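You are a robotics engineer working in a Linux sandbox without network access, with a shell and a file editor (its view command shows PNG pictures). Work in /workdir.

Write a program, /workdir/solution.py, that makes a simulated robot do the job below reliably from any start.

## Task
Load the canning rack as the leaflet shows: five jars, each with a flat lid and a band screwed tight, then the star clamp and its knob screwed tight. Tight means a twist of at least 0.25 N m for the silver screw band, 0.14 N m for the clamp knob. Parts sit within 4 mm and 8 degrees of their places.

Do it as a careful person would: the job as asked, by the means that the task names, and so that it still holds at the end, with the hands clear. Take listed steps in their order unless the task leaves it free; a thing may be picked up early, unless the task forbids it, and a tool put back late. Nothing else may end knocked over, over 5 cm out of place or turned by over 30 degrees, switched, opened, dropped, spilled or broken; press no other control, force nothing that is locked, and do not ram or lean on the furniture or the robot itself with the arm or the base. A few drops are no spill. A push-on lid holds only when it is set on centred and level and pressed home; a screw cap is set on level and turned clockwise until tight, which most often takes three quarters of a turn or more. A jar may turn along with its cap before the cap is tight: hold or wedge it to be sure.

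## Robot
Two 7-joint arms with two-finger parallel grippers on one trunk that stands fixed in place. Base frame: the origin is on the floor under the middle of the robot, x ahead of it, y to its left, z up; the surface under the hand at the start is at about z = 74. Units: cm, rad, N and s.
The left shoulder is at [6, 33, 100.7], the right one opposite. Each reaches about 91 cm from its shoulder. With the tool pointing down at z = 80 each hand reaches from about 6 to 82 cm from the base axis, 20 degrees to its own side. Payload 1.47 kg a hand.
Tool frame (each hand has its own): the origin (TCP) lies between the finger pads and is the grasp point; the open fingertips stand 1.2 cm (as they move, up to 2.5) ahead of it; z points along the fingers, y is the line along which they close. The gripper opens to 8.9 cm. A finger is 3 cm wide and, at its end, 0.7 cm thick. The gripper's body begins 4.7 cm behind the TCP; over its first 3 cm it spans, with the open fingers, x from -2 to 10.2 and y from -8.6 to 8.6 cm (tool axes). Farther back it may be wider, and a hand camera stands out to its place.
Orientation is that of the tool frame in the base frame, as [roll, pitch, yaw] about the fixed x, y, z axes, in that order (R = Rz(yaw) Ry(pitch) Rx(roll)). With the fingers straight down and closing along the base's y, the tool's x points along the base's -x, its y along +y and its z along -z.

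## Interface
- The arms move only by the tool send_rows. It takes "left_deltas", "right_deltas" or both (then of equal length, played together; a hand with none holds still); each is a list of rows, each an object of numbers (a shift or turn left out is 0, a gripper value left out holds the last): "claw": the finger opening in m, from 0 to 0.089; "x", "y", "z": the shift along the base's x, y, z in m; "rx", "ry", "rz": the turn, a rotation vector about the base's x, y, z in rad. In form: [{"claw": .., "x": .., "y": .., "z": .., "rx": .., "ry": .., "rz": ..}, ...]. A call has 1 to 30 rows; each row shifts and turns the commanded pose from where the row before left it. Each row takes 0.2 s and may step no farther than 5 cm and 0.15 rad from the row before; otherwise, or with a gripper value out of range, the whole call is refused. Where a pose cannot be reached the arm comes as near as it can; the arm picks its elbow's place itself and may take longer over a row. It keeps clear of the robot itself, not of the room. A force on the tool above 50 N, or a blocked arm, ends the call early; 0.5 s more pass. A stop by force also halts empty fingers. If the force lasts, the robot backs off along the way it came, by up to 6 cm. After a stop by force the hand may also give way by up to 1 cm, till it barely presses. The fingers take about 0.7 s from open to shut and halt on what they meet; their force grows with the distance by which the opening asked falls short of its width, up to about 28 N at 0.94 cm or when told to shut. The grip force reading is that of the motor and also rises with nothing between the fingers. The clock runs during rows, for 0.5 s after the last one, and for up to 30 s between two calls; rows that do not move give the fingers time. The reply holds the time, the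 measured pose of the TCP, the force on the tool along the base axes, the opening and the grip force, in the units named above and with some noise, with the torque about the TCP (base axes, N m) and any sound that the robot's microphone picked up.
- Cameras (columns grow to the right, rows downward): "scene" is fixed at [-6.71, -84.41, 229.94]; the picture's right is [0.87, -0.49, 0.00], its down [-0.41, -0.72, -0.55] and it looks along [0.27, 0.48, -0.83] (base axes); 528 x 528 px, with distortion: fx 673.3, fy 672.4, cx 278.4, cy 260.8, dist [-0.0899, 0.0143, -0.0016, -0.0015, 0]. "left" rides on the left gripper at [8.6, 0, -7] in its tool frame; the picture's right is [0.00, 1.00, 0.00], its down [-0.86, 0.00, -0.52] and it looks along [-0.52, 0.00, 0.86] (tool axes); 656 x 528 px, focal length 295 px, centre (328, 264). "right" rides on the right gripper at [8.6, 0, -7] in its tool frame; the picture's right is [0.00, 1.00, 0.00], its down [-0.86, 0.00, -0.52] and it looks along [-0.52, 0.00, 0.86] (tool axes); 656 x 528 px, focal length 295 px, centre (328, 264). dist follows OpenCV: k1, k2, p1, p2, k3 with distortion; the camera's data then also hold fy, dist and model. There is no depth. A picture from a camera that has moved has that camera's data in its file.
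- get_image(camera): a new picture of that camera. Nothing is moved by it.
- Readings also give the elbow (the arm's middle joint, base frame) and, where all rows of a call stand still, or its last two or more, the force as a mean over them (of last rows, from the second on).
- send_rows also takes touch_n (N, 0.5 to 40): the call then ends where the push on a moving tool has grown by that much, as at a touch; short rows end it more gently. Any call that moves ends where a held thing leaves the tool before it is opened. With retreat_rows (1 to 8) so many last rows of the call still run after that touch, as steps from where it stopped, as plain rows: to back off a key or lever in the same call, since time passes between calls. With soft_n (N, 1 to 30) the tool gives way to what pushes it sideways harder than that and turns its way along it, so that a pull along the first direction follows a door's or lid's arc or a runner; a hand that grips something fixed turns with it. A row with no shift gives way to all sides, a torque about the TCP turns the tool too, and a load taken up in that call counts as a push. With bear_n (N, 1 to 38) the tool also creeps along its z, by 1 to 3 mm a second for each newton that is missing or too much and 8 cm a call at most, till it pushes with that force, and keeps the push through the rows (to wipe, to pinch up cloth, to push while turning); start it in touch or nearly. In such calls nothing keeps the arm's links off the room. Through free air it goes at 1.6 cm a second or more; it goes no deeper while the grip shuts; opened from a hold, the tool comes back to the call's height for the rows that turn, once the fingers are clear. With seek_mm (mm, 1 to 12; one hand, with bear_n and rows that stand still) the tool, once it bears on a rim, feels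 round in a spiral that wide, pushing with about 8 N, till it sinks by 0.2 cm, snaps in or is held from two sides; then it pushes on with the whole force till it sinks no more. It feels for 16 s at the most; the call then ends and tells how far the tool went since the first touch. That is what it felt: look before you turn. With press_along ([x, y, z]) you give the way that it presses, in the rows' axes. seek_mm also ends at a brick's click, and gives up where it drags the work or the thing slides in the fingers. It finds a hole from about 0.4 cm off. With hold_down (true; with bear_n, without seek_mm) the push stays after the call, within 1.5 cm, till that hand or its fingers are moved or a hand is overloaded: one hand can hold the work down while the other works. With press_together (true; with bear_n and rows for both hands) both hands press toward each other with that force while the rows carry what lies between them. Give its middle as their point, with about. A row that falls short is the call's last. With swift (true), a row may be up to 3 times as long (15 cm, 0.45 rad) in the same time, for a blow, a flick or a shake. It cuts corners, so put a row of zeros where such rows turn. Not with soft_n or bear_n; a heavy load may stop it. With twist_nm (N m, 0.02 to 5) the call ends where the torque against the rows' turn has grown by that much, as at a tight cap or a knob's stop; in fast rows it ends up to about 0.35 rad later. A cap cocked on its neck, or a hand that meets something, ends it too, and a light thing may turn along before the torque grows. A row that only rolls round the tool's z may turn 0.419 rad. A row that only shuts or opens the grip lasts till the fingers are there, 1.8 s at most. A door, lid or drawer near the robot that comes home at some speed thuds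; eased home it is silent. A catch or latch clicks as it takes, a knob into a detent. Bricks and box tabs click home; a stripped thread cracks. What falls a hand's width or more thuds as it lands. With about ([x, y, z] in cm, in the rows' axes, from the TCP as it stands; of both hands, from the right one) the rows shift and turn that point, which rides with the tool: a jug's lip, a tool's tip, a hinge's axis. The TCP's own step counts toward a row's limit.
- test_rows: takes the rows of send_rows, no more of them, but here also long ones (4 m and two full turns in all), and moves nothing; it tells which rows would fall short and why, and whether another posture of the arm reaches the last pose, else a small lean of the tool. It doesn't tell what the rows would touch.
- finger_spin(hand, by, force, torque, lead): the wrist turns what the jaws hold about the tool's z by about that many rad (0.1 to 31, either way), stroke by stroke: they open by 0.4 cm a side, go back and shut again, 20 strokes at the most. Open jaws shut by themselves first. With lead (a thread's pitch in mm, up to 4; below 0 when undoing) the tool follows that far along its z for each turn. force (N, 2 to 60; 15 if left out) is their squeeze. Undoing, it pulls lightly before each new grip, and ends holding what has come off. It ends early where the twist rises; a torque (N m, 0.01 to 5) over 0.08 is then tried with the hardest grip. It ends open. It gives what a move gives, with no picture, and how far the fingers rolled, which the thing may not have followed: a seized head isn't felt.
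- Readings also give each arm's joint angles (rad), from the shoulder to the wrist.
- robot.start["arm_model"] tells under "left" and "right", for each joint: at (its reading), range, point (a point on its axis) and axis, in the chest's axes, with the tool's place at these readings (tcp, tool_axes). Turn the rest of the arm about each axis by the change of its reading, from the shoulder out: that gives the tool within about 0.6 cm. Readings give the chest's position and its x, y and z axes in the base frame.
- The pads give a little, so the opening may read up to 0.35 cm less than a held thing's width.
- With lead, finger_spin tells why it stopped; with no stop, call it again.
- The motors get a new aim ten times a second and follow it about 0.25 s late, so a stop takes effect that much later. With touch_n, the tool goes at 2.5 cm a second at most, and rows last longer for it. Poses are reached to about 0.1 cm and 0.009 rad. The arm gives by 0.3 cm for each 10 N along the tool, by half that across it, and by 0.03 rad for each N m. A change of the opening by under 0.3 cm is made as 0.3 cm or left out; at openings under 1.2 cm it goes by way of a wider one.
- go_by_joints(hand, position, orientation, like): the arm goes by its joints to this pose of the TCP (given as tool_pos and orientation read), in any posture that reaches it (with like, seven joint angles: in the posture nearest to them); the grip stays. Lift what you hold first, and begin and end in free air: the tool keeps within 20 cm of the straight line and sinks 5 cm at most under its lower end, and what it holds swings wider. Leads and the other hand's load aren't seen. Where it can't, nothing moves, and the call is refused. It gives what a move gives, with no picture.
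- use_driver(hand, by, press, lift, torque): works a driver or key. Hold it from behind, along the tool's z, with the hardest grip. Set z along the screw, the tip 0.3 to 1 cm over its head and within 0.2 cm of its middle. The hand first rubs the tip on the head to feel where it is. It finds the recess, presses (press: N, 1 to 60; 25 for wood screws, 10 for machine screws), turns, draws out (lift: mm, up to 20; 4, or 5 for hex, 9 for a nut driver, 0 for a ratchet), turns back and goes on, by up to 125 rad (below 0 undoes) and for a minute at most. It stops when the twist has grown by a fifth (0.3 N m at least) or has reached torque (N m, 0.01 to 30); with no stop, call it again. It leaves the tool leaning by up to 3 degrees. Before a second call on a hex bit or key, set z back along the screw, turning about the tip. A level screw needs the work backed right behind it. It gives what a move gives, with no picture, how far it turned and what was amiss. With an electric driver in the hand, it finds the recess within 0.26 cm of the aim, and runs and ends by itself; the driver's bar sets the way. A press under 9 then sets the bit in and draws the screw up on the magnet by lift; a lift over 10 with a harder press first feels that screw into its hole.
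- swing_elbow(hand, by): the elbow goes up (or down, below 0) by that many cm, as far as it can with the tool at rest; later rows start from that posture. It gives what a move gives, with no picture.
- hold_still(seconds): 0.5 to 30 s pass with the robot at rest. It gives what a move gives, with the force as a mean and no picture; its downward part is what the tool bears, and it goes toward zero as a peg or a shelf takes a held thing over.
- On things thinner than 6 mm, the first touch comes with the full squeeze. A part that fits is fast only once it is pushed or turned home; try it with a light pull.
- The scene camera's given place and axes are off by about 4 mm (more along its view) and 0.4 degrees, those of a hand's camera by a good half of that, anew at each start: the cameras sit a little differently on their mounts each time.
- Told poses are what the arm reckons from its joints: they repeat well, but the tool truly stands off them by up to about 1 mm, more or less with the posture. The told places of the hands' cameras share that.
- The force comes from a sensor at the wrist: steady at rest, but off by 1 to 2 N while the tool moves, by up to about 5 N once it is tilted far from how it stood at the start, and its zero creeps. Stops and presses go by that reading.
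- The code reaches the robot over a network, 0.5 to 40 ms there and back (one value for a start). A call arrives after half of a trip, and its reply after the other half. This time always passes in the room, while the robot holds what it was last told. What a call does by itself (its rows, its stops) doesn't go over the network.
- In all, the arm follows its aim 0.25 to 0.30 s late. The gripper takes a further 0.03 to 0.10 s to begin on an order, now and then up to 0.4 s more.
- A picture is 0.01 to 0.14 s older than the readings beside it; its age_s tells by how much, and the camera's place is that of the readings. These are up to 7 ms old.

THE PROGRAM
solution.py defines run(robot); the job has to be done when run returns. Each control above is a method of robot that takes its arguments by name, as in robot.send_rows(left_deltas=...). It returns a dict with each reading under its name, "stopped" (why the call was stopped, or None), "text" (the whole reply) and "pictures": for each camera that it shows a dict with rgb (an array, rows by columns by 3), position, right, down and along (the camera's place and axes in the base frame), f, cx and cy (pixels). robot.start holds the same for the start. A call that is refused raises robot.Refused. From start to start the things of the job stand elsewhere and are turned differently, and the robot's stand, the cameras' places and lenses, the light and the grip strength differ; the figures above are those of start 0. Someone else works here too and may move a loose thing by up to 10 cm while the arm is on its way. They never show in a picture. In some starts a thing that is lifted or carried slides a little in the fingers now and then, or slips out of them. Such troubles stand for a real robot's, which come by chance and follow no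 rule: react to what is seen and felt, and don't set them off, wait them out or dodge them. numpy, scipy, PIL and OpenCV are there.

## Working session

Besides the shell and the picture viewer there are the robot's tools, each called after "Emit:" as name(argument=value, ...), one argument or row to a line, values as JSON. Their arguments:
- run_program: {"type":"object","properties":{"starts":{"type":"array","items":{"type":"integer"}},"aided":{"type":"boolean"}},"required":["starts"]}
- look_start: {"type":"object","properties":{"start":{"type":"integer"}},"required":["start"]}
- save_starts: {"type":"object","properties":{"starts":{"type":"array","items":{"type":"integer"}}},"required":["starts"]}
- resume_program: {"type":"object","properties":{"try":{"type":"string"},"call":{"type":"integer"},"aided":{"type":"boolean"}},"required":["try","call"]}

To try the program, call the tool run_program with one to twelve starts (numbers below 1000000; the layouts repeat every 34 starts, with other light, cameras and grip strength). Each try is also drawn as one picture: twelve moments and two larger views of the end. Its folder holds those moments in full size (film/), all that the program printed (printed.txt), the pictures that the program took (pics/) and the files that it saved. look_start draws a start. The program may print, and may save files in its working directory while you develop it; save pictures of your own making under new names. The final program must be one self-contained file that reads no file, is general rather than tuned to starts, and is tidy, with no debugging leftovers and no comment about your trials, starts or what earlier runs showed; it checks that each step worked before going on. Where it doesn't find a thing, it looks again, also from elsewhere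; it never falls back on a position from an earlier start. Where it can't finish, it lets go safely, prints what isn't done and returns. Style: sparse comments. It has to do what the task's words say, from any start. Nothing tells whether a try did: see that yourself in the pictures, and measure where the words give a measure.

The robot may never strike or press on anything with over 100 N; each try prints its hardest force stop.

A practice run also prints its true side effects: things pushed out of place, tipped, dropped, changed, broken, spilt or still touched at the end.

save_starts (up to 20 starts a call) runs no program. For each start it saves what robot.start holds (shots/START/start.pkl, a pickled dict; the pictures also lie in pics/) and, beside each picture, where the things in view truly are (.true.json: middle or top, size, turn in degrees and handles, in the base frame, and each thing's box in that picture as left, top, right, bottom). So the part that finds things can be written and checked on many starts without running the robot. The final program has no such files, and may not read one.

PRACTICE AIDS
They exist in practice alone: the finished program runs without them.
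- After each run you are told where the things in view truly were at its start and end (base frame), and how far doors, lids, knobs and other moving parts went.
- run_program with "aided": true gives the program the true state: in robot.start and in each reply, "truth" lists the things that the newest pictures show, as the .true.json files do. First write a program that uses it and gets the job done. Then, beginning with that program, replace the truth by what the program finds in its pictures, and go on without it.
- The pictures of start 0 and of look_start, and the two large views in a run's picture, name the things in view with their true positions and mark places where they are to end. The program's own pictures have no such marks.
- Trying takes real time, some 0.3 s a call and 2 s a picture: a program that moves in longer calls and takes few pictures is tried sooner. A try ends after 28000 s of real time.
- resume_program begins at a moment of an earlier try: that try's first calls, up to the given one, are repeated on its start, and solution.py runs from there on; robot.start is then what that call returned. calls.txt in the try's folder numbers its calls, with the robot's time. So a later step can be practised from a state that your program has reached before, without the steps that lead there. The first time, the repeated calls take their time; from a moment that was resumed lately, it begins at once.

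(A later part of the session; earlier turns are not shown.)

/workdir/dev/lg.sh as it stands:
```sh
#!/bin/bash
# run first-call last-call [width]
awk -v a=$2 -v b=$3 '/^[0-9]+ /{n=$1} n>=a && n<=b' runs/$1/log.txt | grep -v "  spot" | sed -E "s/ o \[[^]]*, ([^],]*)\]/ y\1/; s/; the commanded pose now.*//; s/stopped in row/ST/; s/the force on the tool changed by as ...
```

Emit:
run_program(
  starts=[0,1,4,5,10,12,15,16,19,22,26,27],
  aided=true,
)

```text
start 0: the program ran to its end; ended at 1845 s after 1032 calls; force stops 0; side effects: none; picture: runs/038_start0/film.png
truly, at the start (base frame, cm): round canning rack middle [52.4, 8.0, 79.6], turned -91.0 degrees; open strawberry jam jar middle [44.1, 34.3, 77.6], turned -109.0 degrees; flat gold lid middle [60.3, -11.8, 76.0], turned -83.0 degrees; open strawberry jam jar middle [35.1, 16.6, 77.6], turned 43.0 degrees; flat gold lid middle [61.3, -19.9, 76.0], turned -83.0 degrees; open strawberry jam jar middle [33.3, 40.4, 77.6], turned -31.0 degrees; flat gold lid middle [62.3, -28.1, 76.0], turned -83.0 degrees; open strawberry jam jar middle [44.0, 45.1, 77.6], turned 13.0 degrees; flat gold lid middle [53.0, -16.8, 76.0], turned -83.0 degrees; open strawberry jam jar middle [47.8, 57.0, 77.6], turned 97.0 degrees; flat gold lid middle [54.0, -24.9, 76.0], turned -83.0 degrees; blue star clamp middle [70.9, 37.2, 77.0], turned -63.0 degrees; silver screw band middle [32.9, 7.7, 74.7], turned 11.0 degrees; silver screw band middle [33.8, -1.5, 74.7], turned 65.0 degrees; silver screw band middle [42.8, -24.4, 74.7], turned 98.0 degrees; silver screw band middle [42.1, -38.0, 74.7], turned -27.0 degrees
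truly, at the end (base frame, cm): round canning rack middle [52.3, 8.0, 79.6], turned -91.0 degrees; open strawberry jam jar middle [54.6, 0.8, 78.3], turned -154.0 degrees; flat gold lid middle [54.7, 15.1, 81.8], turned -68.0 degrees; open strawberry jam jar middle [59.9, 8.0, 78.3], turned 32.0 degrees; flat gold lid middle [46.2, 12.5, 81.8], turned -55.0 degrees; open strawberry jam jar middle [46.2, 3.6, 78.3], turned -83.0 degrees; flat gold lid middle [46.2, 3.6, 81.8], turned -40.0 degrees; open strawberry jam jar middle [54.7, 15.1, 78.3], turned -62.0 degrees; flat gold lid middle [59.9, 7.9, 81.8], turned -74.0 degrees; open strawberry jam jar middle [46.3, 12.5, 78.3], turned 88.0 degrees; flat gold lid middle [54.7, 0.8, 81.8], turned -52.0 degrees; blue star clamp middle [52.4, 7.6, 83.0], turned -164.0 degrees; silver screw band middle [54.7, 15.1, 81.5], turned 3.0 degrees; silver screw band middle [46.3, 12.5, 81.5], turned 74.0 degrees; silver screw band middle [54.6, 0.8, 81.5], turned 107.0 degrees; silver screw band middle [46.2, 3.6, 81.5], turned 2.0 degrees
DROP lid 12 ok 194 [([46.0, 11.9, 82.0], 9), ([53.0, -13.6, 75.3], 10)] ['lid was not gripped', 'lid was not gripped', 'lid may be tilted in hand']
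DROP lid 13 ok 312 [([46.0, 11.9, 82.0], 9)] ['lid is no longer under hand', 'lid was not gripped', 'lid may be tilted in hand']
Centring [-0.23 -0.58  0.  ]
DROP band 14 ok 657  []
DROP star 9 ok 767 [([64.5, 38.3, 75.4], 5)] ['star is no longer under hand', 'star may be tilted in hand']
Tightened a knob to 0.22 N m
DROP knob 13 ok 864  []
left []

start 1: the program ran to its end; ended at 1800 s after 1105 calls; force stops 0; side effects: none; picture: runs/038_start1/film.png
truly, at the start (base frame, cm): round canning rack middle [49.2, 10.1, 79.6], turned 90.0 degrees; open strawberry jam jar middle [37.7, 31.7, 77.6], turned 174.0 degrees; flat gold lid middle [64.4, -8.3, 76.0], turned -94.0 degrees; open strawberry jam jar middle [67.9, 15.8, 77.6], turned -95.0 degrees; flat gold lid middle [63.8, -16.4, 76.0], turned -94.0 degrees; open strawberry jam jar middle [40.3, 43.0, 77.6], turned 159.0 degrees; flat gold lid middle [63.3, -24.6, 76.0], turned -94.0 degrees; open strawberry jam jar middle [45.7, 31.3, 77.6], turned -87.0 degrees; flat gold lid middle [56.3, -11.8, 76.0], turned -94.0 degrees; open strawberry jam jar middle [43.8, 54.3, 77.6], turned -58.0 degrees; flat gold lid middle [55.8, -20.0, 76.0], turned -94.0 degrees; blue star clamp middle [61.8, 39.4, 77.0], turned -50.0 degrees; silver screw band middle [45.2, -26.8, 74.7], turned -153.0 degrees; silver screw band middle [43.0, -36.1, 74.7], turned 63.0 degrees; silver screw band middle [33.7, -25.3, 74.7], turned 109.0 degrees; silver screw band middle [38.8, -6.7, 74.7], turned -104.0 degrees
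truly, at the end (base frame, cm): round canning rack middle [49.2, 10.1, 79.6], turned 90.0 degrees; open strawberry jam jar middle [46.9, 2.8, 78.3], turned 128.0 degrees; flat gold lid middle [55.2, 14.6, 81.8], turned -93.0 degrees; open strawberry jam jar middle [55.3, 5.6, 78.3], turned -88.0 degrees; flat gold lid middle [55.3, 5.6, 81.8], turned -91.0 degrees; open strawberry jam jar middle [46.8, 17.2, 78.3], turned 114.0 degrees; flat gold lid middle [46.9, 2.8, 81.8], turned -80.0 degrees; open strawberry jam jar middle [55.2, 14.6, 78.3], turned -125.0 degrees; flat gold lid middle [46.7, 17.2, 81.8], turned -93.0 degrees; open strawberry jam jar middle [41.6, 10.1, 78.3], turned -164.0 degrees; flat gold lid middle [41.6, 10.1, 81.8], turned -136.0 degrees; blue star clamp middle [49.5, 9.9, 83.0], turned -127.0 degrees; silver screw band middle [55.3, 5.6, 81.5], turned -152.0 degrees; silver screw band middle [46.9, 2.8, 81.5], turned 96.0 degrees; silver screw band middle [41.6, 10.1, 81.5], turned 120.0 degrees; silver screw band middle [55.2, 14.6, 81.5], turned -90.0 degrees
DROP lid 13 ok 193 [([46.2, 17.4, 82.0], 7)] []
DROP lid 20 ok 261  ['lid did not get through to its pla']
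Centring [-0.63  0.15  0.  ]
DROP band 9 ok 580  []
DROP star 6 ok 690 [([58.8, 36.8, 76.5], 16)] ['star may be tilted in hand']
Not in sight: knob
Not in sight: knob
Not in sight: knob
Not in sight: knob
Not in sight: knob
Not in sight: knob
DROP knob 14 FAILED 780  ['knob did not get through to its pl', 'a knob is nowhere to be seen', 'a knob is nowhere to be seen', 'a knob is nowhere to be seen', 'a knob is nowhere to be seen', 'a knob is nowhere to be seen', 'a knob is nowhere to be seen']
left [('knob', 5)]

start 4: the program ran to its end; ended at 1757 s after 968 calls; force stops 0; side effects: none; picture: runs/038_start4/film.png
truly, at the start (base frame, cm): round canning rack middle [51.7, 8.4, 79.6], turned -89.0 degrees; open strawberry jam jar middle [43.3, 25.2, 77.6], turned 156.0 degrees; flat gold lid middle [68.4, -9.5, 76.0], turned -86.0 degrees; open strawberry jam jar middle [45.4, 37.1, 77.6], turned -71.0 degrees; flat gold lid middle [68.9, -17.6, 76.0], turned -86.0 degrees; open strawberry jam jar middle [39.2, 61.3, 77.6], turned 140.0 degrees; flat gold lid middle [69.5, -25.8, 76.0], turned -86.0 degrees; open strawberry jam jar middle [75.8, 20.6, 77.6], turned -174.0 degrees; flat gold lid middle [60.9, -14.1, 76.0], turned -86.0 degrees; open strawberry jam jar middle [45.2, 46.9, 77.6], turned 144.0 degrees; flat gold lid middle [61.4, -22.2, 76.0], turned -86.0 degrees; blue star clamp middle [66.8, 40.2, 77.0], turned -89.0 degrees; silver screw band middle [48.2, -11.5, 74.7], turned -100.0 degrees; silver screw band middle [59.3, -36.6, 74.7], turned -149.0 degrees; silver screw band middle [49.6, -28.2, 74.7], turned 13.0 degrees; silver screw band middle [51.0, -20.2, 74.7], turned -85.0 degrees
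truly, at the end (base frame, cm): round canning rack middle [51.7, 8.4, 79.6], turned -89.0 degrees; open strawberry jam jar middle [59.2, 8.7, 78.3], turned 130.0 degrees; flat gold lid middle [53.8, 15.7, 81.8], turned -64.0 degrees; open strawberry jam jar middle [54.3, 1.4, 78.3], turned -153.0 degrees; flat gold lid middle [54.3, 1.4, 81.8], turned -80.0 degrees; open strawberry jam jar middle [45.7, 3.8, 78.3], turned 64.0 degrees; flat gold lid middle [45.7, 3.7, 81.8], turned -61.0 degrees; open strawberry jam jar middle [45.4, 12.7, 78.3], turned -153.0 degrees; flat gold lid middle [59.3, 8.8, 81.8], turned -74.0 degrees; open strawberry jam jar middle [53.8, 15.6, 78.3], turned 71.0 degrees; flat gold lid middle [45.4, 12.8, 81.8], turned -65.0 degrees; blue star clamp middle [52.2, 8.5, 83.0], turned -89.0 degrees; silver screw band middle [53.8, 15.6, 81.5], turned -120.0 degrees; silver screw band middle [45.7, 3.8, 81.5], turned -124.0 degrees; silver screw band middle [54.3, 1.4, 81.5], turned 38.0 degrees; silver screw band middle [59.2, 8.7, 81.5], turned -72.0 degrees
DROP lid 15 ok 210  ['lid did not get through to its pla']
DROP lid 11 ok 279 [([63.5, -21.2, 75.6], 20), ([46.1, 13.5, 82.1], 11)] []
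Centring [0.45 0.74 0.  ]
DROP band 14 ok 584  []
DROP star 6 ok 692 [([66.5, 37.6, 76.8], 18)] ['star may be tilted in hand']
Tightened a knob to 0.21 N m
DROP knob 6 ok 781  ['knob did not get through to its pl', 'knob may be tilted in hand']
left []

start 5: the program ran to its end; ended at 1763 s after 968 calls; force stops 0; side effects: none; picture: runs/038_start5/film.png
truly, at the start (base frame, cm): round canning rack middle [52.1, 9.5, 79.6], turned -91.0 degrees; open strawberry jam jar middle [35.8, 24.9, 77.6], turned -81.0 degrees; flat gold lid middle [62.3, -10.3, 76.0], turned -90.0 degrees; open strawberry jam jar middle [41.7, 43.2, 77.6], turned -157.0 degrees; flat gold lid middle [62.3, -18.5, 76.0], turned -90.0 degrees; open strawberry jam jar middle [32.4, 50.1, 77.6], turned 79.0 degrees; flat gold lid middle [62.3, -26.7, 76.0], turned -90.0 degrees; open strawberry jam jar middle [37.3, 33.6, 77.6], turned -93.0 degrees; flat gold lid middle [54.5, -14.4, 76.0], turned -90.0 degrees; open strawberry jam jar middle [44.0, 57.8, 77.6], turned -88.0 degrees; flat gold lid middle [54.5, -22.6, 76.0], turned -90.0 degrees; blue star clamp middle [61.4, 42.0, 77.0], turned -22.0 degrees; silver screw band middle [35.8, 13.0, 74.7], turned 166.0 degrees; silver screw band middle [35.8, -26.0, 74.7], turned -10.0 degrees; silver screw band middle [44.3, -21.9, 74.7], turned -155.0 degrees; silver screw band middle [39.9, -10.9, 74.7], turned -106.0 degrees
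truly, at the end (base frame, cm): round canning rack middle [52.1, 9.5, 79.6], turned -91.0 degrees; open strawberry jam jar middle [59.6, 9.5, 78.3], turned -57.0 degrees; flat gold lid middle [54.5, 16.7, 81.8], turned -86.0 degrees; open strawberry jam jar middle [54.5, 16.7, 78.3], turned 130.0 degrees; flat gold lid middle [46.0, 14.1, 81.8], turned -57.0 degrees; open strawberry jam jar middle [45.9, 5.1, 78.3], turned 8.0 degrees; flat gold lid middle [45.9, 5.1, 81.8], turned -69.0 degrees; open strawberry jam jar middle [54.4, 2.4, 78.3], turned -137.0 degrees; flat gold lid middle [59.7, 9.4, 81.8], turned -76.0 degrees; open strawberry jam jar middle [46.0, 14.1, 78.3], turned -112.0 degrees; flat gold lid middle [54.4, 2.3, 81.8], turned -22.0 degrees; blue star clamp middle [52.3, 9.1, 83.0], turned -163.0 degrees; silver screw band middle [54.5, 16.7, 81.5], turned -115.0 degrees; silver screw band middle [54.4, 2.4, 81.5], turned 5.0 degrees; silver screw band middle [46.0, 14.1, 81.5], turned -148.0 degrees; silver screw band middle [59.6, 9.5, 81.5], turned -92.0 degrees
DROP lid 13 ok 195  ['lid did not get through to its pla', 'lid is no longer under hand', 'lid was not gripped', 'lid may be tilted in hand']
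DROP lid 17 ok 307 [([54.9, -16.4, 75.6], 20)] []
DROP band 2 ok 599  []
DROP star 9 ok 712 [([54.9, 40.9, 75.4], 5)] ['star is no longer under hand', 'star may be tilted in hand']
Tightened a knob to 0.20 N m
DROP knob 4 ok 811  []
left []

start 10: the program ran to its end; ended at 1872 s after 1108 calls; force stops 0; side effects: none; picture: runs/038_start10/film.png
truly, at the start (base frame, cm): round canning rack middle [55.5, 10.0, 79.6], turned -90.0 degrees; open strawberry jam jar middle [48.1, 26.7, 77.6], turned -132.0 degrees; flat gold lid middle [67.4, -9.5, 76.0], turned -90.0 degrees; open strawberry jam jar middle [36.9, 33.5, 77.6], turned 118.0 degrees; flat gold lid middle [67.3, -17.7, 76.0], turned -90.0 degrees; open strawberry jam jar middle [42.1, 58.4, 77.6], turned 152.0 degrees; flat gold lid middle [67.3, -25.9, 76.0], turned -90.0 degrees; open strawberry jam jar middle [39.6, 17.7, 77.6], turned -88.0 degrees; flat gold lid middle [59.5, -13.6, 76.0], turned -90.0 degrees; open strawberry jam jar middle [46.8, 41.2, 77.6], turned 89.0 degrees; flat gold lid middle [59.5, -21.8, 76.0], turned -90.0 degrees; blue star clamp middle [65.8, 33.6, 77.0], turned -64.0 degrees; silver screw band middle [40.3, -7.5, 74.7], turned 13.0 degrees; silver screw band middle [53.2, -40.9, 74.7], turned 42.0 degrees; silver screw band middle [39.9, -19.5, 74.7], turned 132.0 degrees; silver screw band middle [43.6, -29.6, 74.7], turned 177.0 degrees
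truly, at the end (base frame, cm): 
Not in sight: lid
Not in sight: lid
Not in sight: lid
DROP lid 16 FAILED 188  ['lid did not get through to its pla', 'lid is no longer under hand', 'lid may be tilted in hand', 'lid did not get through to its pla', 'a lid is nowhere to be seen', 'a lid is nowhere to be seen', 'a lid is nowhere to be seen']
Not in sight: lid
DROP lid 22 ok 443 [([40.8, -12.8, 74.2], 180)] ['lid is no longer under hand', 'lid may be tilted in hand']
DROP band 6 ok 727  []
DROP star 8 ok 836 [([60.0, 33.4, 75.4], 5)] ['star is no longer under hand', 'star may be tilted in hand']
DROP knob 6 FAILED 933  ['knob did not get through to its pl', 'knob was not gripped', 'knob was not gripped', 'knob was not gripped', 'knob is gone from its place', 'knob was not gripped', 'knob was not gripped']
left [('lid', 4), ('band', 4), ('knob', 5)]

start 12: the program ran to its end; ended at 1914 s after 1184 calls; force stops 0; side effects: none; picture: runs/038_start12/film.png
truly, at the start (base frame, cm): round canning rack middle [56.0, 9.3, 79.6], turned -87.0 degrees; open strawberry jam jar middle [49.2, 27.8, 77.6], turned -65.0 degrees; flat gold lid middle [70.6, -9.9, 76.0], turned -91.0 degrees; open strawberry jam jar middle [40.1, 37.2, 77.6], turned 65.0 degrees; flat gold lid middle [70.5, -18.1, 76.0], turned -91.0 degrees; open strawberry jam jar middle [41.7, 55.4, 77.6], turned 80.0 degrees; flat gold lid middle [70.4, -26.3, 76.0], turned -91.0 degrees; open strawberry jam jar middle [40.2, 26.4, 77.6], turned -170.0 degrees; flat gold lid middle [62.7, -13.9, 76.0], turned -91.0 degrees; open strawberry jam jar middle [48.6, 46.2, 77.6], turned 28.0 degrees; flat gold lid middle [62.7, -22.1, 76.0], turned -91.0 degrees; blue star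 clamp middle [64.0, 42.0, 77.0], turned -49.0 degrees; silver screw band middle [38.0, -7.0, 74.7], turned -110.0 degrees; silver screw band middle [48.7, -8.9, 74.7], turned -167.0 degrees; silver screw band middle [40.4, -21.2, 74.7], turned -100.0 degrees; silver screw band middle [52.7, -20.5, 74.7], turned 19.0 degrees
truly, at the end (base frame, cm): round canning rack middle [56.0, 9.3, 79.6], turned -87.0 degrees; open strawberry jam jar middle [63.5, 9.7, 78.3], turned -96.0 degrees; flat gold lid middle [57.9, 16.7, 81.8], turned -120.0 degrees; open strawberry jam jar middle [57.9, 16.6, 78.3], turned 5.0 degrees; flat gold lid middle [64.7, -2.5, 74.2], turned 127.0 degrees; open strawberry jam jar middle [49.6, 13.3, 78.3], turned 60.0 degrees; flat gold lid middle [50.1, 4.5, 81.8], turned -14.0 degrees; open strawberry jam jar middle [58.6, 2.3, 78.3], turned 172.0 degrees; flat gold lid middle [63.5, 9.7, 81.8], turned -90.0 degrees; open strawberry jam jar middle [50.1, 4.5, 78.3], turned -35.0 degrees; flat gold lid middle [49.5, 13.4, 81.8], turned -82.0 degrees; blue star clamp middle [56.4, 9.3, 83.0], turned -87.0 degrees; silver screw band middle [63.5, 9.7, 81.5], turned -105.0 degrees; silver screw band middle [57.9, 16.6, 81.5], turned 171.0 degrees; silver screw band middle [50.1, 4.5, 81.5], turned -56.0 degrees; silver screw band middle [49.6, 13.3, 81.5], turned 3.0 degrees
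Not in sight: lid
Not in sight: lid
Not in sight: lid
Not in sight: lid
Not in sight: lid
Not in sight: lid
DROP lid 21 FAILED 188  ['lid did not get through to its pla', 'a lid is nowhere to be seen', 'a lid is nowhere to be seen', 'a lid is nowhere to be seen', 'a lid is nowhere to be seen', 'a lid is nowhere to be seen', 'a lid is nowhere to be seen']
Not in sight: lid
DROP lid 17 ok 510 [([58.2, 16.8, 82.0], 5), ([64.1, -2.6, 74.2], 180), ([60.9, -16.6, 75.3], 10)] ['lid is no longer under hand', 'lid was not gripped', 'lid was not gripped', 'lid may be tilted in hand']
Centring [0.33 0.32 0.  ]
DROP band 13 ok 835  []
DROP star 5 ok 940 [([60.5, 39.9, 76.5], 16)] ['star may be tilted in hand']
DROP knob 14 FAILED 1030  ['knob did not get through to its pl', 'knob was not gripped', 'knob was not gripped', 'knob was not gripped', 'knob was not gripped', 'knob was not gripped', 'knob was not gripped']
left [('lid', 4), ('band', 4), ('knob', 5)]

start 15: the program ran to its end; ended at 1849 s after 1017 calls; force stops 0; side effects: none; picture: runs/038_start15/film.png
truly, at the start (base frame, cm): round canning rack middle [55.5, 5.0, 79.6], turned -90.0 degrees; open strawberry jam jar middle [39.5, -0.2, 77.6], turned -108.0 degrees; flat gold lid middle [67.5, -14.2, 76.0], turned -91.0 degrees; open strawberry jam jar middle [45.5, 35.0, 77.6], turned -65.0 degrees; flat gold lid middle [67.4, -22.4, 76.0], turned -91.0 degrees; open strawberry jam jar middle [39.2, 19.3, 77.6], turned -79.0 degrees; flat gold lid middle [67.3, -30.6, 76.0], turned -91.0 degrees; open strawberry jam jar middle [44.8, 49.9, 77.6], turned -141.0 degrees; flat gold lid middle [59.7, -18.2, 76.0], turned -91.0 degrees; open strawberry jam jar middle [49.2, 23.8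, 77.6], turned 150.0 degrees; flat gold lid middle [59.6, -26.4, 76.0], turned -91.0 degrees; blue star clamp middle [60.0, 40.3, 77.0], turned -74.0 degrees; silver screw band middle [37.8, -12.6, 74.7], turned -135.0 degrees; silver screw band middle [50.6, -23.5, 74.7], turned -91.0 degrees; silver screw band middle [49.9, -35.8, 74.7], turned 84.0 degrees; silver screw band middle [48.6, -14.9, 74.7], turned 126.0 degrees
truly, at the end (base frame, cm): round canning rack middle [55.4, 5.1, 79.6], turned -90.0 degrees; open strawberry jam jar middle [57.8, -2.1, 78.3], turned -105.0 degrees; flat gold lid middle [57.6, 12.2, 81.8], turned -67.0 degrees; open strawberry jam jar middle [49.3, 0.5, 78.3], turned -97.0 degrees; flat gold lid middle [49.3, 9.4, 81.8], turned -81.0 degrees; open strawberry jam jar middle [57.6, 12.2, 78.3], turned -111.0 degrees; flat gold lid middle [49.3, 0.6, 81.8], turned 50.0 degrees; open strawberry jam jar middle [49.2, 9.5, 78.3], turned -151.0 degrees; flat gold lid middle [63.0, 5.1, 81.8], turned -85.0 degrees; open strawberry jam jar middle [63.0, 5.2, 78.3], turned 122.0 degrees; flat gold lid middle [57.7, -2.1, 81.8], turned 37.0 degrees; blue star clamp middle [55.6, 5.5, 83.0], turned -18.0 degrees; silver screw band middle [63.0, 5.2, 81.5], turned -126.0 degrees; silver screw band middle [49.2, 9.5, 81.5], turned -97.0 degrees; silver screw band middle [57.8, -2.1, 81.5], turned 122.0 degrees; silver screw band middle [57.6, 12.2, 81.5], turned 108.0 degrees
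DROP lid 10 ok 192 [([60.2, -21.4, 75.4], 11)] ['fingers met something above lid', 'lid may be tilted in hand']
DROP lid 17 ok 294  ['fingers met something above lid', 'lid may be tilted in hand']
DROP band 13 ok 623  []
DROP star 5 ok 732 [([57.5, 36.5, 75.5], 6)] ['fingers met something above star', 'star may be tilted in hand']
Tightened a knob to 0.21 N m
DROP knob 7 ok 830  ['knob did not get through to its pl', 'knob may be tilted in hand']
left []

start 16: the program ran to its end; ended at 1848 s after 1036 calls; force stops 0; side effects: none; picture: runs/038_start16/film.png
truly, at the start (base frame, cm): round canning rack middle [46.9, 14.6, 79.6], turned -85.0 degrees; open strawberry jam jar middle [36.3, 33.6, 77.6], turned -84.0 degrees; flat gold lid middle [62.9, -4.8, 76.0], turned -92.0 degrees; open strawberry jam jar middle [33.2, 63.5, 77.6], turned 34.0 degrees; flat gold lid middle [62.6, -13.0, 76.0], turned -92.0 degrees; open strawberry jam jar middle [36.2, 45.3, 77.6], turned 96.0 degrees; flat gold lid middle [62.4, -21.2, 76.0], turned -92.0 degrees; open strawberry jam jar middle [45.4, 42.4, 77.6], turned -87.0 degrees; flat gold lid middle [55.0, -8.7, 76.0], turned -92.0 degrees; open strawberry jam jar middle [55.6, 63.9, 77.6], turned -164.0 degrees; flat gold lid middle [54.7, -16.9, 76.0], turned -92.0 degrees; blue star clamp middle [60.0, 47.1, 77.0], turned -59.0 degrees; silver screw band middle [41.6, -20.1, 74.7], turned 65.0 degrees; silver screw band middle [34.4, -9.5, 74.7], turned -87.0 degrees; silver screw band middle [47.1, -34.4, 74.7], turned -146.0 degrees; silver screw band middle [44.6, -7.3, 74.7], turned -122.0 degrees
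truly, at the end (base frame, cm): round canning rack middle [47.9, 15.7, 79.6], turned -107.0 degrees; open strawberry jam jar middle [55.2, 13.6, 78.3], turned -108.0 degrees; flat gold lid middle [52.1, 22.0, 81.8], turned -60.0 degrees; open strawberry jam jar middle [40.8, 13.1, 78.3], turned -63.0 degrees; flat gold lid middle [43.3, 21.6, 81.8], turned -56.0 degrees; open strawberry jam jar middle [52.1, 22.0, 78.3], turned 75.0 degrees; flat gold lid middle [40.8, 13.1, 81.8], turned -136.0 degrees; open strawberry jam jar middle [48.2, 8.2, 78.3], turned -141.0 degrees; flat gold lid middle [55.2, 13.6, 81.8], turned -74.0 degrees; open strawberry jam jar middle [43.2, 21.6, 78.3], turned 165.0 degrees; flat gold lid middle [48.2, 8.2, 81.8], turned -77.0 degrees; blue star clamp middle [48.4, 15.5, 83.0], turned -106.0 degrees; silver screw band middle [43.2, 21.6, 81.5], turned 94.0 degrees; silver screw band middle [55.2, 13.6, 81.5], turned -58.0 degrees; silver screw band middle [40.8, 13.1, 81.5], turned -110.0 degrees; silver screw band middle [52.1, 22.0, 81.5], turned -76.0 degrees
DROP jar 0 ok 70  ['jar did not go into its hole']
DROP lid 18 ok 240  ['lid did not get through to its pla', 'lid was not gripped', 'lid was not gripped', 'lid may be tilted in hand']
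DROP lid 13 ok 352  ['lid is no longer under hand', 'lid was not gripped', 'lid was not gripped', 'lid may be tilted in hand']
DROP band 17 ok 702  []
DROP star 9 ok 806 [([56.1, 42.0, 75.4], 6)] []
Tightened a knob to 0.23 N m
DROP knob 3 ok 875  []
left []

start 19: the program ran to its end; ended at 1691 s after 949 calls; force stops 0; side effects: none; picture: runs/038_start19/film.png
truly, at the start (base frame, cm): round canning rack middle [56.8, 15.0, 79.6], turned -87.0 degrees; open strawberry jam jar middle [39.5, 32.1, 77.6], turned 99.0 degrees; flat gold lid middle [69.2, -4.8, 76.0], turned -88.0 degrees; open strawberry jam jar middle [42.3, 48.2, 77.6], turned 70.0 degrees; flat gold lid middle [69.4, -13.0, 76.0], turned -88.0 degrees; open strawberry jam jar middle [46.0, 60.8, 77.6], turned -40.0 degrees; flat gold lid middle [69.6, -21.2, 76.0], turned -88.0 degrees; open strawberry jam jar middle [73.5, 23.0, 77.6], turned -7.0 degrees; flat gold lid middle [61.5, -9.1, 76.0], turned -88.0 degrees; open strawberry jam jar middle [49.1, 33.4, 77.6], turned -11.0 degrees; flat gold lid middle [61.7, -17.3, 76.0], turned -88.0 degrees; blue star clamp middle [66.4, 41.7, 77.0], turned -71.0 degrees; silver screw band middle [44.2, -4.9, 74.7], turned -5.0 degrees; silver screw band middle [50.0, -18.9, 74.7], turned 122.0 degrees; silver screw band middle [39.8, 14.0, 74.7], turned -155.0 degrees; silver screw band middle [70.9, -32.3, 74.7], turned -54.0 degrees
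truly, at the end (base frame, cm): round canning rack middle [56.7, 15.0, 79.6], turned -87.0 degrees; open strawberry jam jar middle [58.5, 22.3, 78.3], turned 46.0 degrees; flat gold lid middle [64.3, 15.5, 81.8], turned -91.0 degrees; open strawberry jam jar middle [50.9, 10.1, 78.3], turned 8.0 degrees; flat gold lid middle [50.3, 19.1, 81.8], turned -83.0 degrees; open strawberry jam jar middle [50.3, 19.0, 78.3], turned -56.0 degrees; flat gold lid middle [50.9, 10.1, 81.8], turned -75.0 degrees; open strawberry jam jar middle [64.3, 15.6, 78.3], turned -35.0 degrees; flat gold lid middle [58.6, 22.4, 81.8], turned -82.0 degrees; open strawberry jam jar middle [59.6, 8.0, 78.3], turned -44.0 degrees; flat gold lid middle [59.7, 8.0, 81.8], turned -10.0 degrees; blue star clamp middle [57.2, 15.0, 83.0], turned -90.0 degrees; silver screw band middle [64.3, 15.6, 81.5], turned 2.0 degrees; silver screw band middle [50.3, 19.0, 81.5], turned 145.0 degrees; silver screw band middle [58.5, 22.3, 81.5], turned -72.0 degrees; silver screw band middle [59.6, 8.0, 81.5], turned -16.0 degrees
Trouble: the lid did not get through to its place
DROP lid 20 ok 188  ['lid did not get through to its pla', 'lid was not gripped', 'lid may be tilted in hand']
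DROP lid 9 ok 318  []
DROP band 7 ok 606  []
DROP star 11 ok 714 [([66.8, 31.5, 75.2], 4)] []
Tightened a knob to 0.23 N m
DROP knob 7 ok 784  []
left []

start 22: the program ran to its end; ended at 1726 s after 969 calls; force stops 0; side effects: none; picture: runs/038_start22/film.png
truly, at the start (base frame, cm): round canning rack middle [56.1, 9.3, 79.6], turned -105.0 degrees; open strawberry jam jar middle [35.4, 7.7, 77.6], turned 44.0 degrees; flat gold lid middle [62.3, -10.3, 76.0], turned -90.0 degrees; open strawberry jam jar middle [36.1, 29.7, 77.6], turned 38.0 degrees; flat gold lid middle [62.3, -18.5, 76.0], turned -90.0 degrees; open strawberry jam jar middle [35.4, 45.2, 77.6], turned -44.0 degrees; flat gold lid middle [62.3, -26.7, 76.0], turned -90.0 degrees; open strawberry jam jar middle [47.2, 60.8, 77.6], turned -100.0 degrees; flat gold lid middle [54.5, -14.4, 76.0], turned -90.0 degrees; open strawberry jam jar middle [45.2, 30.0, 77.6], turned 173.0 degrees; flat gold lid middle [54.5, -22.6, 76.0], turned -90.0 degrees; blue star clamp middle [59.4, 35.8, 77.0], turned -48.0 degrees; silver screw band middle [41.0, -11.4, 74.7], turned 117.0 degrees; silver screw band middle [72.1, -29.9, 74.7], turned 62.0 degrees; silver screw band middle [34.7, -2.0, 74.7], turned -34.0 degrees; silver screw band middle [53.5, -39.0, 74.7], turned 85.0 degrees
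truly, at the end (base frame, cm): round canning rack middle [56.1, 9.4, 79.6], turned -105.0 degrees; open strawberry jam jar middle [63.4, 7.5, 78.3], turned 50.0 degrees; flat gold lid middle [63.4, 7.5, 81.8], turned -93.0 degrees; open strawberry jam jar middle [60.2, 15.7, 78.3], turned -21.0 degrees; flat gold lid middle [51.2, 15.1, 81.8], turned -45.0 degrees; open strawberry jam jar middle [49.1, 6.6, 78.3], turned -117.0 degrees; flat gold lid middle [49.0, 6.6, 81.8], turned 60.0 degrees; open strawberry jam jar middle [51.3, 15.2, 78.3], turned -142.0 degrees; flat gold lid middle [60.2, 15.7, 81.8], turned -60.0 degrees; open strawberry jam jar middle [56.5, 1.9, 78.3], turned 134.0 degrees; flat gold lid middle [56.5, 1.9, 81.8], turned 30.0 degrees; blue star clamp middle [56.5, 9.3, 83.0], turned -105.0 degrees; silver screw band middle [63.4, 7.5, 81.5], turned 134.0 degrees; silver screw band middle [56.5, 1.9, 81.5], turned 155.0 degrees; silver screw band middle [60.2, 15.7, 81.5], turned 2.0 degrees; silver screw band middle [49.1, 6.6, 81.5], turned 129.0 degrees
DROP lid 15 ok 187  ['lid did not get through to its pla', 'lid is no longer under hand', 'lid may be tilted in hand']
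DROP lid 14 ok 286  ['fingers met something above lid', 'lid may be tilted in hand']
DROP band 10 ok 606  []
DROP star 7 ok 710 [([56.7, 31.8, 76.4], 14)] ['star may be tilted in hand']
Tightened a knob to 0.21 N m
DROP knob 14 ok 801  []
left []

start 26: the program ran to its end; ended at 2315 s after 1153 calls; force stops 0; side effects: none; picture: runs/038_start26/film.png
truly, at the start (base frame, cm): round canning rack middle [59.4, 26.0, 79.6], turned 91.0 degrees; open strawberry jam jar middle [41.4, 33.4, 77.6], turned -18.0 degrees; flat gold lid middle [74.9, -1.4, 76.0], turned -94.0 degrees; open strawberry jam jar middle [45.7, 45.0, 77.6], turned -63.0 degrees; flat gold lid middle [74.4, -9.6, 76.0], turned -94.0 degrees; open strawberry jam jar middle [49.6, 68.0, 77.6], turned 99.0 degrees; flat gold lid middle [73.9, -17.8, 76.0], turned -94.0 degrees; open strawberry jam jar middle [55.6, 44.8, 77.6], turned -90.0 degrees; flat gold lid middle [66.9, -5.1, 76.0], turned -94.0 degrees; open strawberry jam jar middle [52.6, 59.0, 77.6], turned 23.0 degrees; flat gold lid middle [66.4, -13.2, 76.0], turned -94.0 degrees; blue star clamp middle [76.2, 46.8, 77.0], turned -79.0 degrees; silver screw band middle [41.9, 8.0, 74.7], turned 139.0 degrees; silver screw band middle [45.4, -9.9, 74.7], turned -76.0 degrees; silver screw band middle [56.1, -20.0, 74.7], turned -117.0 degrees; silver screw band middle [52.8, 6.6, 74.7], turned -152.0 degrees
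truly, at the end (base frame, cm): round canning rack middle [59.4, 26.0, 79.6], turned 91.0 degrees; open strawberry jam jar middle [65.4, 30.6, 78.3], turned -30.0 degrees; flat gold lid middle [65.7, 21.7, 81.8], turned -81.0 degrees; open strawberry jam jar middle [57.2, 18.7, 78.3], turned -84.0 degrees; flat gold lid middle [51.9, 25.8, 81.8], turned -62.0 degrees; open strawberry jam jar middle [51.8, 25.9, 78.3], turned 1.0 degrees; flat gold lid middle [57.2, 18.7, 81.8], turned -139.0 degrees; open strawberry jam jar middle [65.6, 21.7, 78.3], turned -122.0 degrees; flat gold lid middle [65.4, 30.6, 81.8], turned -74.0 degrees; open strawberry jam jar middle [56.9, 33.1, 78.3], turned -47.0 degrees; flat gold lid middle [56.9, 33.1, 81.8], turned -65.0 degrees; blue star clamp middle [59.7, 25.7, 83.0], turned -131.0 degrees; silver screw band middle [56.9, 33.1, 81.5], turned 144.0 degrees; silver screw band middle [65.6, 21.7, 81.5], turned -46.0 degrees; silver screw band middle [57.2, 18.7, 81.5], turned -56.0 degrees; silver screw band middle [65.4, 30.6, 81.5], turned -140.0 degrees
DROP lid 21 ok 186  ['lid has been moved']
DROP lid 12 ok 262  ['lid is no longer under hand', 'lid may be tilted in hand']
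DROP band 6 ok 581  []
DROP star 5 ok 688 [([73.4, 46.3, 76.8], 19)] ['star may be tilted in hand']
DROP knob 9 FAILED 822  ['knob did not get through to its pl', "knob's thread does not catch", "knob's thread does not catch", "knob's thread does not catch", "knob's thread does not catch", "knob's thread does not catch", 'knob is no longer under hand']
left [('knob', 5)]

start 27: the program ran to its end; ended at 1773 s after 999 calls; force stops 0; side effects: none; picture: runs/038_start27/film.png
truly, at the start (base frame, cm): round canning rack middle [58.3, 2.8, 79.6], turned -93.0 degrees; open strawberry jam jar middle [40.2, 18.6, 77.6], turned -68.0 degrees; flat gold lid middle [68.9, -17.2, 76.0], turned -94.0 degrees; open strawberry jam jar middle [41.5, 34.0, 77.6], turned 172.0 degrees; flat gold lid middle [68.2, -25.3, 76.0], turned -94.0 degrees; open strawberry jam jar middle [46.9, 52.4, 77.6], turned -3.0 degrees; flat gold lid middle [67.6, -33.5, 76.0], turned -94.0 degrees; open strawberry jam jar middle [53.6, 19.5, 77.6], turned -76.0 degrees; flat gold lid middle [60.8, -20.7, 76.0], turned -94.0 degrees; open strawberry jam jar middle [49.7, 29.9, 77.6], turned -88.0 degrees; flat gold lid middle [60.2, -28.8, 76.0], turned -94.0 degrees; blue star clamp middle [67.0, 38.5, 77.0], turned -51.0 degrees; silver screw band middle [40.4, -13.5, 74.7], turned -152.0 degrees; silver screw band middle [37.3, -1.1, 74.7], turned -13.0 degrees; silver screw band middle [49.2, -44.0, 74.7], turned 49.0 degrees; silver screw band middle [50.6, -18.4, 74.7], turned 95.0 degrees
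truly, at the end (base frame, cm): round canning rack middle [58.3, 2.8, 79.6], turned -93.0 degrees; open strawberry jam jar middle [60.3, -4.5, 78.3], turned -103.0 degrees; flat gold lid middle [60.9, 9.9, 81.8], turned -80.0 degrees; open strawberry jam jar middle [51.9, -1.3, 78.3], turned 129.0 degrees; flat gold lid middle [52.4, 7.6, 81.8], turned -85.0 degrees; open strawberry jam jar middle [52.4, 7.5, 78.3], turned -18.0 degrees; flat gold lid middle [51.9, -1.4, 81.8], turned -27.0 degrees; open strawberry jam jar middle [65.8, 2.5, 78.3], turned -101.0 degrees; flat gold lid middle [65.8, 2.4, 81.8], turned -82.0 degrees; open strawberry jam jar middle [60.9, 9.9, 78.3], turned -149.0 degrees; flat gold lid middle [60.3, -4.5, 81.8], turned -14.0 degrees; blue star clamp middle [58.7, 2.7, 83.0], turned -95.0 degrees; silver screw band middle [52.4, 7.5, 81.5], turned -150.0 degrees; silver screw band middle [60.9, 9.9, 81.5], turned -43.0 degrees; silver screw band middle [51.9, -1.3, 81.5], turned 74.0 degrees; silver screw band middle [65.8, 2.5, 81.5], turned 103.0 degrees
Trouble: the jar did not get through to its place
DROP jar 0 ok 65  ['jar did not go into its hole']
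DROP lid 19 ok 222  ['lid did not get through to its pla', 'lid was not gripped', 'lid may be tilted in hand']
DROP lid 22 ok 326  ['lid is no longer under hand', 'lid may be tilted in hand']
DROP band 0 ok 661  []
DROP star 10 ok 768 [([63.5, 32.3, 75.3], 5)] []
Tightened a knob to 0.22 N m
DROP knob 3 ok 839  []
left []
```

```bash
cd /workdir; dev/lg.sh 038_start16 74 100 175 | grep -v "^ *loose"
```

```text
74 l t156 n9 p [30.05,33.7,89.99] y0.023 F [0.1,0.2,0.1] Tz 0.0 g 7.2 0.0 J [0.25,-0.815,-0.281] 
75 PIC left inspect jar
 measure jar [36.36 33.64 74. ] [ 0.39 -0.15] yaw 0.000 sup 1.00 scale 0.023
76 l t158 n6 p [36.39,33.6,84.4] y0.031 F [0.2,0.6,-0.1] Tz 0.0 g 7.2 0.0 J [0.302,-0.382,-0.346] 
77 PIC left hover jar
 measure jar [36.12 33.58 74. ] [-0.24 -0.06] yaw 0.000 sup 0.68 scale 0.034
78 l t160 n11 {'touch_n': 4.0} p [36.32,33.61,79.13] y0.023 F [0.2,0.1,0.1] Tz 0.0 g 7.2 0.0 J [0.332,-0.192,-0.384] 
79 l t162 n1 p [36.33,33.6,79.14] y0.023 F [0.3,0.0,0.0] Tz 0.01 g 5.76 16.9 J [0.33,-0.192,-0.382] 
 held jar [-0.02 -0. 1.54] tilt 0 yaw -84.0 [36.3,33.6,77.6]
80 l t163 n3 p [36.29,33.61,80.34] y0.023 F [0.4,0.2,-2.2] Tz 0.0 g 5.76 16.4 J [0.314,-0.248,-0.372] 
 held jar [-0.1 -0.09 1.54] tilt 1 yaw -84.0 [36.2,33.7,78.8]
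81 l t166 n12 p [58.02,26.16,80.37] y-0.211 F [1.6,3.8,-2.1] Tz -0.04 g 5.8 16.9 J [0.429,0.424,-0.314] 
 held jar [-0.05 -0.13 1.57] tilt 1 yaw -98.0 [58.0,26.3,78.8]
82 l t167 n2 p [58.05,25.99,80.37] y-0.218 F [3.0,4.9,-0.7] Tz -0.05 g 5.8 16.4 J [0.435,0.424,-0.314] 
 held jar [-0.08 -0.09 1.47] tilt 1 yaw -98.0 [58.0,26.1,78.9]
83 l t174 n12 {'touch_n': 5} p [54.08,14.97,83.88] y-0.349 F [0.1,0.3,-2.0] Tz 0.0 g 5.76 17.4 J [0.576,0.319,-0.232] 
 held jar [-0.11 -0.11 1.58] tilt 2 yaw -106.0 [54.0,15.1,82.3]
84 l t177 n26 {'touch_n': 7.0} p [54.26,15.05,82.24] y-0.349 F [0.5,0.1,-1.9] Tz 0.0 g 5.76 16.8 J [0.572,0.353,-0.227] ST 12 (left hand): touch
 held jar [-0.07 -0.03 1.54] tilt 0 yaw -106.0 [54.2,15.1,80.7]
seek 2.4
85 l t194 n3 {'bear_n': 5,'seek_mm': 3,'press_along': [0,0,-1]} p [53.87,15.01,82.21] y-0.375 F [0.4,-2.5,3.2] Tz 0.01 g 5.76 16.8 J [0.548,0.34,-0.199] the left tool went sin
 held jar [-0.1 -0.06 1.51] tilt 0 yaw -107.0 [53.8,15.1,80.7]
86 l t196 n3 p [53.97,15.04,82.33] y-0.354 F [0.3,0.3,-2.1] Tz 0.0 g 5.76 16.4 J [0.55,0.342,-0.202] 
 held jar [-0.08 -0.03 1.53] tilt 0 yaw -106.0 [53.9,15.1,80.8]
87 l t197 n24 {'touch_n': 7.0} p [54.01,15.01,82.23] y-0.354 F [0.3,0.2,-2.2] Tz 0.0 g 5.76 16.6 J [0.55,0.344,-0.201] ST 5 (left hand): touch
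 held jar [-0.13 -0.05 1.53] tilt 0 yaw -106.0 [53.9,15.1,80.7]
lower jar [-0.34 -0.2 2.39] [ 0.3 0.2 -2.2]
 Trouble: the jar did not go into its hole
88 l t198 n1 p [54.03,15.01,82.25] y-0.354 F [0.2,0.1,-2.2] Tz 0.0 g 5.76 16.7 J [0.55,0.344,-0.201] 
 held jar [-0.05 -0.08 1.55] tilt 0 yaw -106.0 [54.0,15.1,80.7]
89 l t199 n3 p [53.99,14.97,83.92] y-0.355 F [0.1,0.1,-2.3] Tz 0.0 g 5.76 17.1 J [0.557,0.312,-0.206] 
 held jar [-0.12 -0.08 1.52] tilt 1 yaw -106.0 [53.9,15.1,82.4]
90 l t200 n3 p [57.94,17.16,83.83] y-0.297 F [-0.1,0.0,-2.0] Tz 0.01 g 5.76 16.4 J [0.497,0.4,-0.218] 
 held jar [-0.09 -0.12 1.53] tilt 0 yaw -103.0 [57.9,17.3,82.3]
91 l t208 n12 {'touch_n': 5} p [57.94,29.98,80.44] y-0.052 F [0.2,0.1,-2.0] Tz 0.0 g 5.76 17.1 J [0.333,0.408,-0.29] 
 held jar [-0.05 -0.12 1.54] tilt 0 yaw -88.0 [57.9,30.1,78.9]
92 l t210 n12 {'touch_n': 4.0} p [57.97,29.93,79.13] y-0.061 F [0.1,-0.1,-2.1] Tz 0.0 g 5.76 16.2 J [0.328,0.44,-0.281] ST 10 (left hand): touch
 held jar [-0.06 -0.06 1.53] tilt 0 yaw -89.0 [57.9,30.0,77.6]
lower jar [-0.01 -0.01 -0.01] [ 0.1 -0.1 -2.1]
93 l t211 n1 p [57.99,29.93,79.15] y-0.061 F [0.2,0.0,0.0] Tz 0.0 g 6.76 0.1 J [0.328,0.44,-0.281] 
94 l t213 n4 p [57.91,29.99,83.53] y-0.061 F [0.1,-0.1,-0.4] Tz 0.0 g 6.76 0.1 J [0.34,0.351,-0.3] 
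95 l t214 n5 p [57.93,29.93,89.99] y-0.061 F [-0.1,0.0,-0.4] Tz 0.0 g 6.76 0.1 J [0.349,0.25,-0.311] 
96 r t215 n1 p [35.07,-50.05,103.03] y-0.527 F [0.0,-0.2,0.2] Tz 0.0 g 8.88 0.2 J [-0.576,-0.483,0.035] 
97 r t216 n2 p [35.07,-50.05,103.03] y-0.527 F [0.1,-0.4,0.0] Tz 0.0 g 8.88 0.1 J [-0.576,-0.483,0.035] 
98 l t218 n8 p [44.85,15.49,93.97] y-0.421 F [0.1,0.0,0.1] Tz 0.0 g 6.76 0.1 J [0.545,-0.117,-0.119] 
99 PIC left rack
 measure rack [47.93 15.62 74. ] [1. 1.05] yaw 0.089 sup 0.87 scale -0.020
 holes [-0. -0.02 0. ] yaw 2.228 sup 0.72
100 l t219 n1 p [44.85,15.5,93.97] y-0.421 F [0.1,0.0,0.0] Tz 0.01 g 7.24 0.0 J [0.545,-0.117,-0.119] 
```

```bash
cd /workdir && dev/lg.sh 038_start27 70 96 175 | grep -v "^ *loose"
```

```text
70 PIC left inspect jar
 measure jar [40.24 18.65 74. ] [0.04 0.09] yaw 0.000 sup 1.00 scale 0.023
71 l t126 n6 p [40.31,18.65,84.31] y-0.4 F [0.5,-0.2,0.0] Tz -0.01 g 7.2 0.1 J [0.23,-0.122,0.166] 
72 PIC left hover jar
 measure jar [40. 18.7 74. ] [-0.24 0.05] yaw 0.000 sup 0.61 scale 0.029
73 l t128 n11 {'touch_n': 4.0} p [40.12,18.65,79.26] y-0.398 F [0.4,-0.1,0.0] Tz -0.01 g 7.2 0.0 J [0.225,0.016,0.173] 
74 l t130 n1 p [40.11,18.66,79.27] y-0.398 F [0.2,-0.1,0.0] Tz -0.01 g 5.72 21.9 J [0.225,0.016,0.173] 
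 held jar [0.1 0.03 1.67] tilt 0 yaw -68.0 [40.2,18.6,77.6]
75 l t131 n3 p [40.12,18.69,80.51] y-0.398 F [0.3,-0.2,-2.5] Tz -0.01 g 5.72 22.2 J [0.225,-0.017,0.173] 
 held jar [0.12 0.05 1.71] tilt 1 yaw -68.0 [40.2,18.6,78.8]
76 l t135 n16 p [47.0,-8.69,80.49] y-0.538 F [-0.1,-0.1,-0.6] Tz -0.01 g 5.76 21.4 J [0.55,0.593,0.284] 
 held jar [-0.8 0.02 2.89] tilt 0 yaw -90.0 [46.3,-8.3,77.6]
77 l t143 n12 {'touch_n': 5} p [60.17,-4.37,84.0] y-0.606 F [-0.2,-0.3,-2.4] Tz -0.02 g 5.76 21.9 J [0.435,0.792,0.255] 
 held jar [-0.77 0.07 2.9 ] tilt 0 yaw -94.0 [59.5,-4.0,81.1]
78 l t145 n26 {'touch_n': 7.0} p [60.19,-4.42,83.52] y-0.606 F [0.3,-0.4,-1.6] Tz 0.0 g 5.76 21.9 J [0.436,0.803,0.253] ST 7 (left hand): touch
 held jar [-0.81 0.04 2.92] tilt 3 yaw -94.0 [59.5,-4.0,80.6]
seek 3.55
79 l t162 n3 {'bear_n': 5,'seek_mm': 3,'press_along': [0,0,-1]} p [60.49,-4.4,83.45] y-0.556 F [0.0,-4.3,2.6] Tz -0.01 g 5.76 21.2 J [0.445,0.808,0.237] the left tool went sin
 held jar [-0.94 -0. 2.85] tilt 7 yaw -92.0 [59.7,-3.9,80.6]
80 l t163 n3 p [60.62,-4.3,83.6] y-0.565 F [0.1,-0.1,-2.0] Tz 0.0 g 5.76 21.4 J [0.443,0.81,0.237] 
 held jar [-0.88 -0.03 2.9 ] tilt 8 yaw -93.0 [59.9,-3.8,80.7]
81 l t165 n30 {'touch_n': 7.0} p [60.62,-4.37,83.46] y-0.565 F [-0.3,-0.3,-1.6] Tz 0.01 g 5.76 21.8 J [0.449,0.812,0.234] ST 7 (left hand): touch
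 held jar [-0.87 0.01 2.86] tilt 8 yaw -93.0 [59.9,-3.9,80.6]
lower jar [0.48 0.04 3.49] [-0.3 -0.3 -1.6]
 Trouble: the jar did not go into its hole
82 l t166 n1 p [60.62,-4.35,83.47] y-0.566 F [-1.0,-0.7,1.0] Tz 0.04 g 5.76 21.0 J [0.447,0.817,0.236] 
 held jar [-0.84 0.01 2.87] tilt 8 yaw -93.0 [59.9,-3.9,80.6]
83 l t167 n2 p [60.58,-4.26,84.06] y-0.566 F [0.2,-0.2,-2.1] Tz -0.01 g 5.76 21.4 J [0.442,0.801,0.239] 
 held jar [-0.92 0.03 2.86] tilt 8 yaw -93.0 [59.8,-3.8,81.2]
84 l t173 n27 p [56.98,19.01,80.53] y-0.302 F [-1.9,-0.8,3.0] Tz -0.02 g 5.76 21.5 J [0.175,0.417,0.098] 
 held jar [-0.79 0.05 2.83] tilt 2 yaw -78.0 [56.2,19.2,77.7]
85 l t178 n12 {'touch_n': 5} p [66.76,18.95,80.51] y-0.244 F [0.7,0.2,1.1] Tz 0.0 g 5.76 20.8 J [0.171,0.696,0.072] ST 11 (left hand): touch
 held jar [-0.78 0.04 2.81] tilt 1 yaw -74.0 [66.0,19.1,77.7]
Trouble: the jar did not get through to its place
86 l t178 n1 p [66.72,18.92,80.5] y-0.243 F [-0.3,1.0,2.4] Tz 0.02 g 5.76 21.5 J [0.175,0.693,0.07] 
 held jar [-0.76 0.01 2.8 ] tilt 1 yaw -74.0 [66.0,19.1,77.7]
87 l t179 n2 p [66.72,18.91,80.5] y-0.243 F [0.5,1.5,2.6] Tz 0.03 g 5.76 21.5 J [0.175,0.693,0.068] 
 held jar [-0.76 -0. 2.8 ] tilt 1 yaw -74.0 [66.0,19.1,77.7]
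88 l t181 n2 {'touch_n': 5} p [67.78,19.79,80.49] y-0.209 F [-0.3,-1.3,2.2] Tz -0.01 g 5.76 21.0 J [0.159,0.721,0.065] 
 held jar [-0.81 0.04 2.88] tilt 1 yaw -72.0 [67.0,19.9,77.6]
89 l t182 n12 {'touch_n': 4.0} p [67.82,19.92,80.48] y-0.208 F [0.5,-1.2,0.6] Tz -0.02 g 5.76 21.6 J [0.161,0.721,0.063] ST 3 (left hand): touch
 held jar [-0.75 0.07 2.87] tilt 1 yaw -72.0 [67.1,20.0,77.6]
lower jar [-0.03 -0.1 1.21] [ 0.5 -1.2 0.6]
90 l t183 n1 p [67.82,19.92,80.47] y-0.208 F [-0.4,-0.3,0.0] Tz -0.01 g 6.8 0.0 J [0.161,0.721,0.063] 
91 l t184 n4 p [67.83,19.96,84.9] y-0.208 F [-0.1,-0.3,-0.1] Tz -0.01 g 6.8 0.0 J [0.161,0.667,0.065] 
92 l t185 n4 p [67.89,19.91,90.01] y-0.208 F [0.1,-0.2,0.3] Tz -0.01 g 6.8 0.1 J [0.161,0.618,0.066] 
93 r t186 n1 p [34.99,-49.87,102.99] y-0.524 F [-0.1,0.1,0.2] Tz 0.0 g 8.88 0.0 J [-0.518,-0.494,-0.007] 
94 r t187 n2 p [34.99,-49.87,102.99] y-0.524 F [-0.1,0.1,0.1] Tz 0.0 g 8.88 0.0 J [-0.518,-0.494,-0.007] 
95 l t189 n8 p [56.4,3.99,94.0] y-0.52 F [0.0,-0.3,-0.1] Tz 0.0 g 6.8 0.0 J [0.358,0.403,0.199] 
96 PIC left rack
 measure rack [58.34 2.83 74. ] [0. 0.] yaw -0.054 sup 0.93 scale 0.029
```

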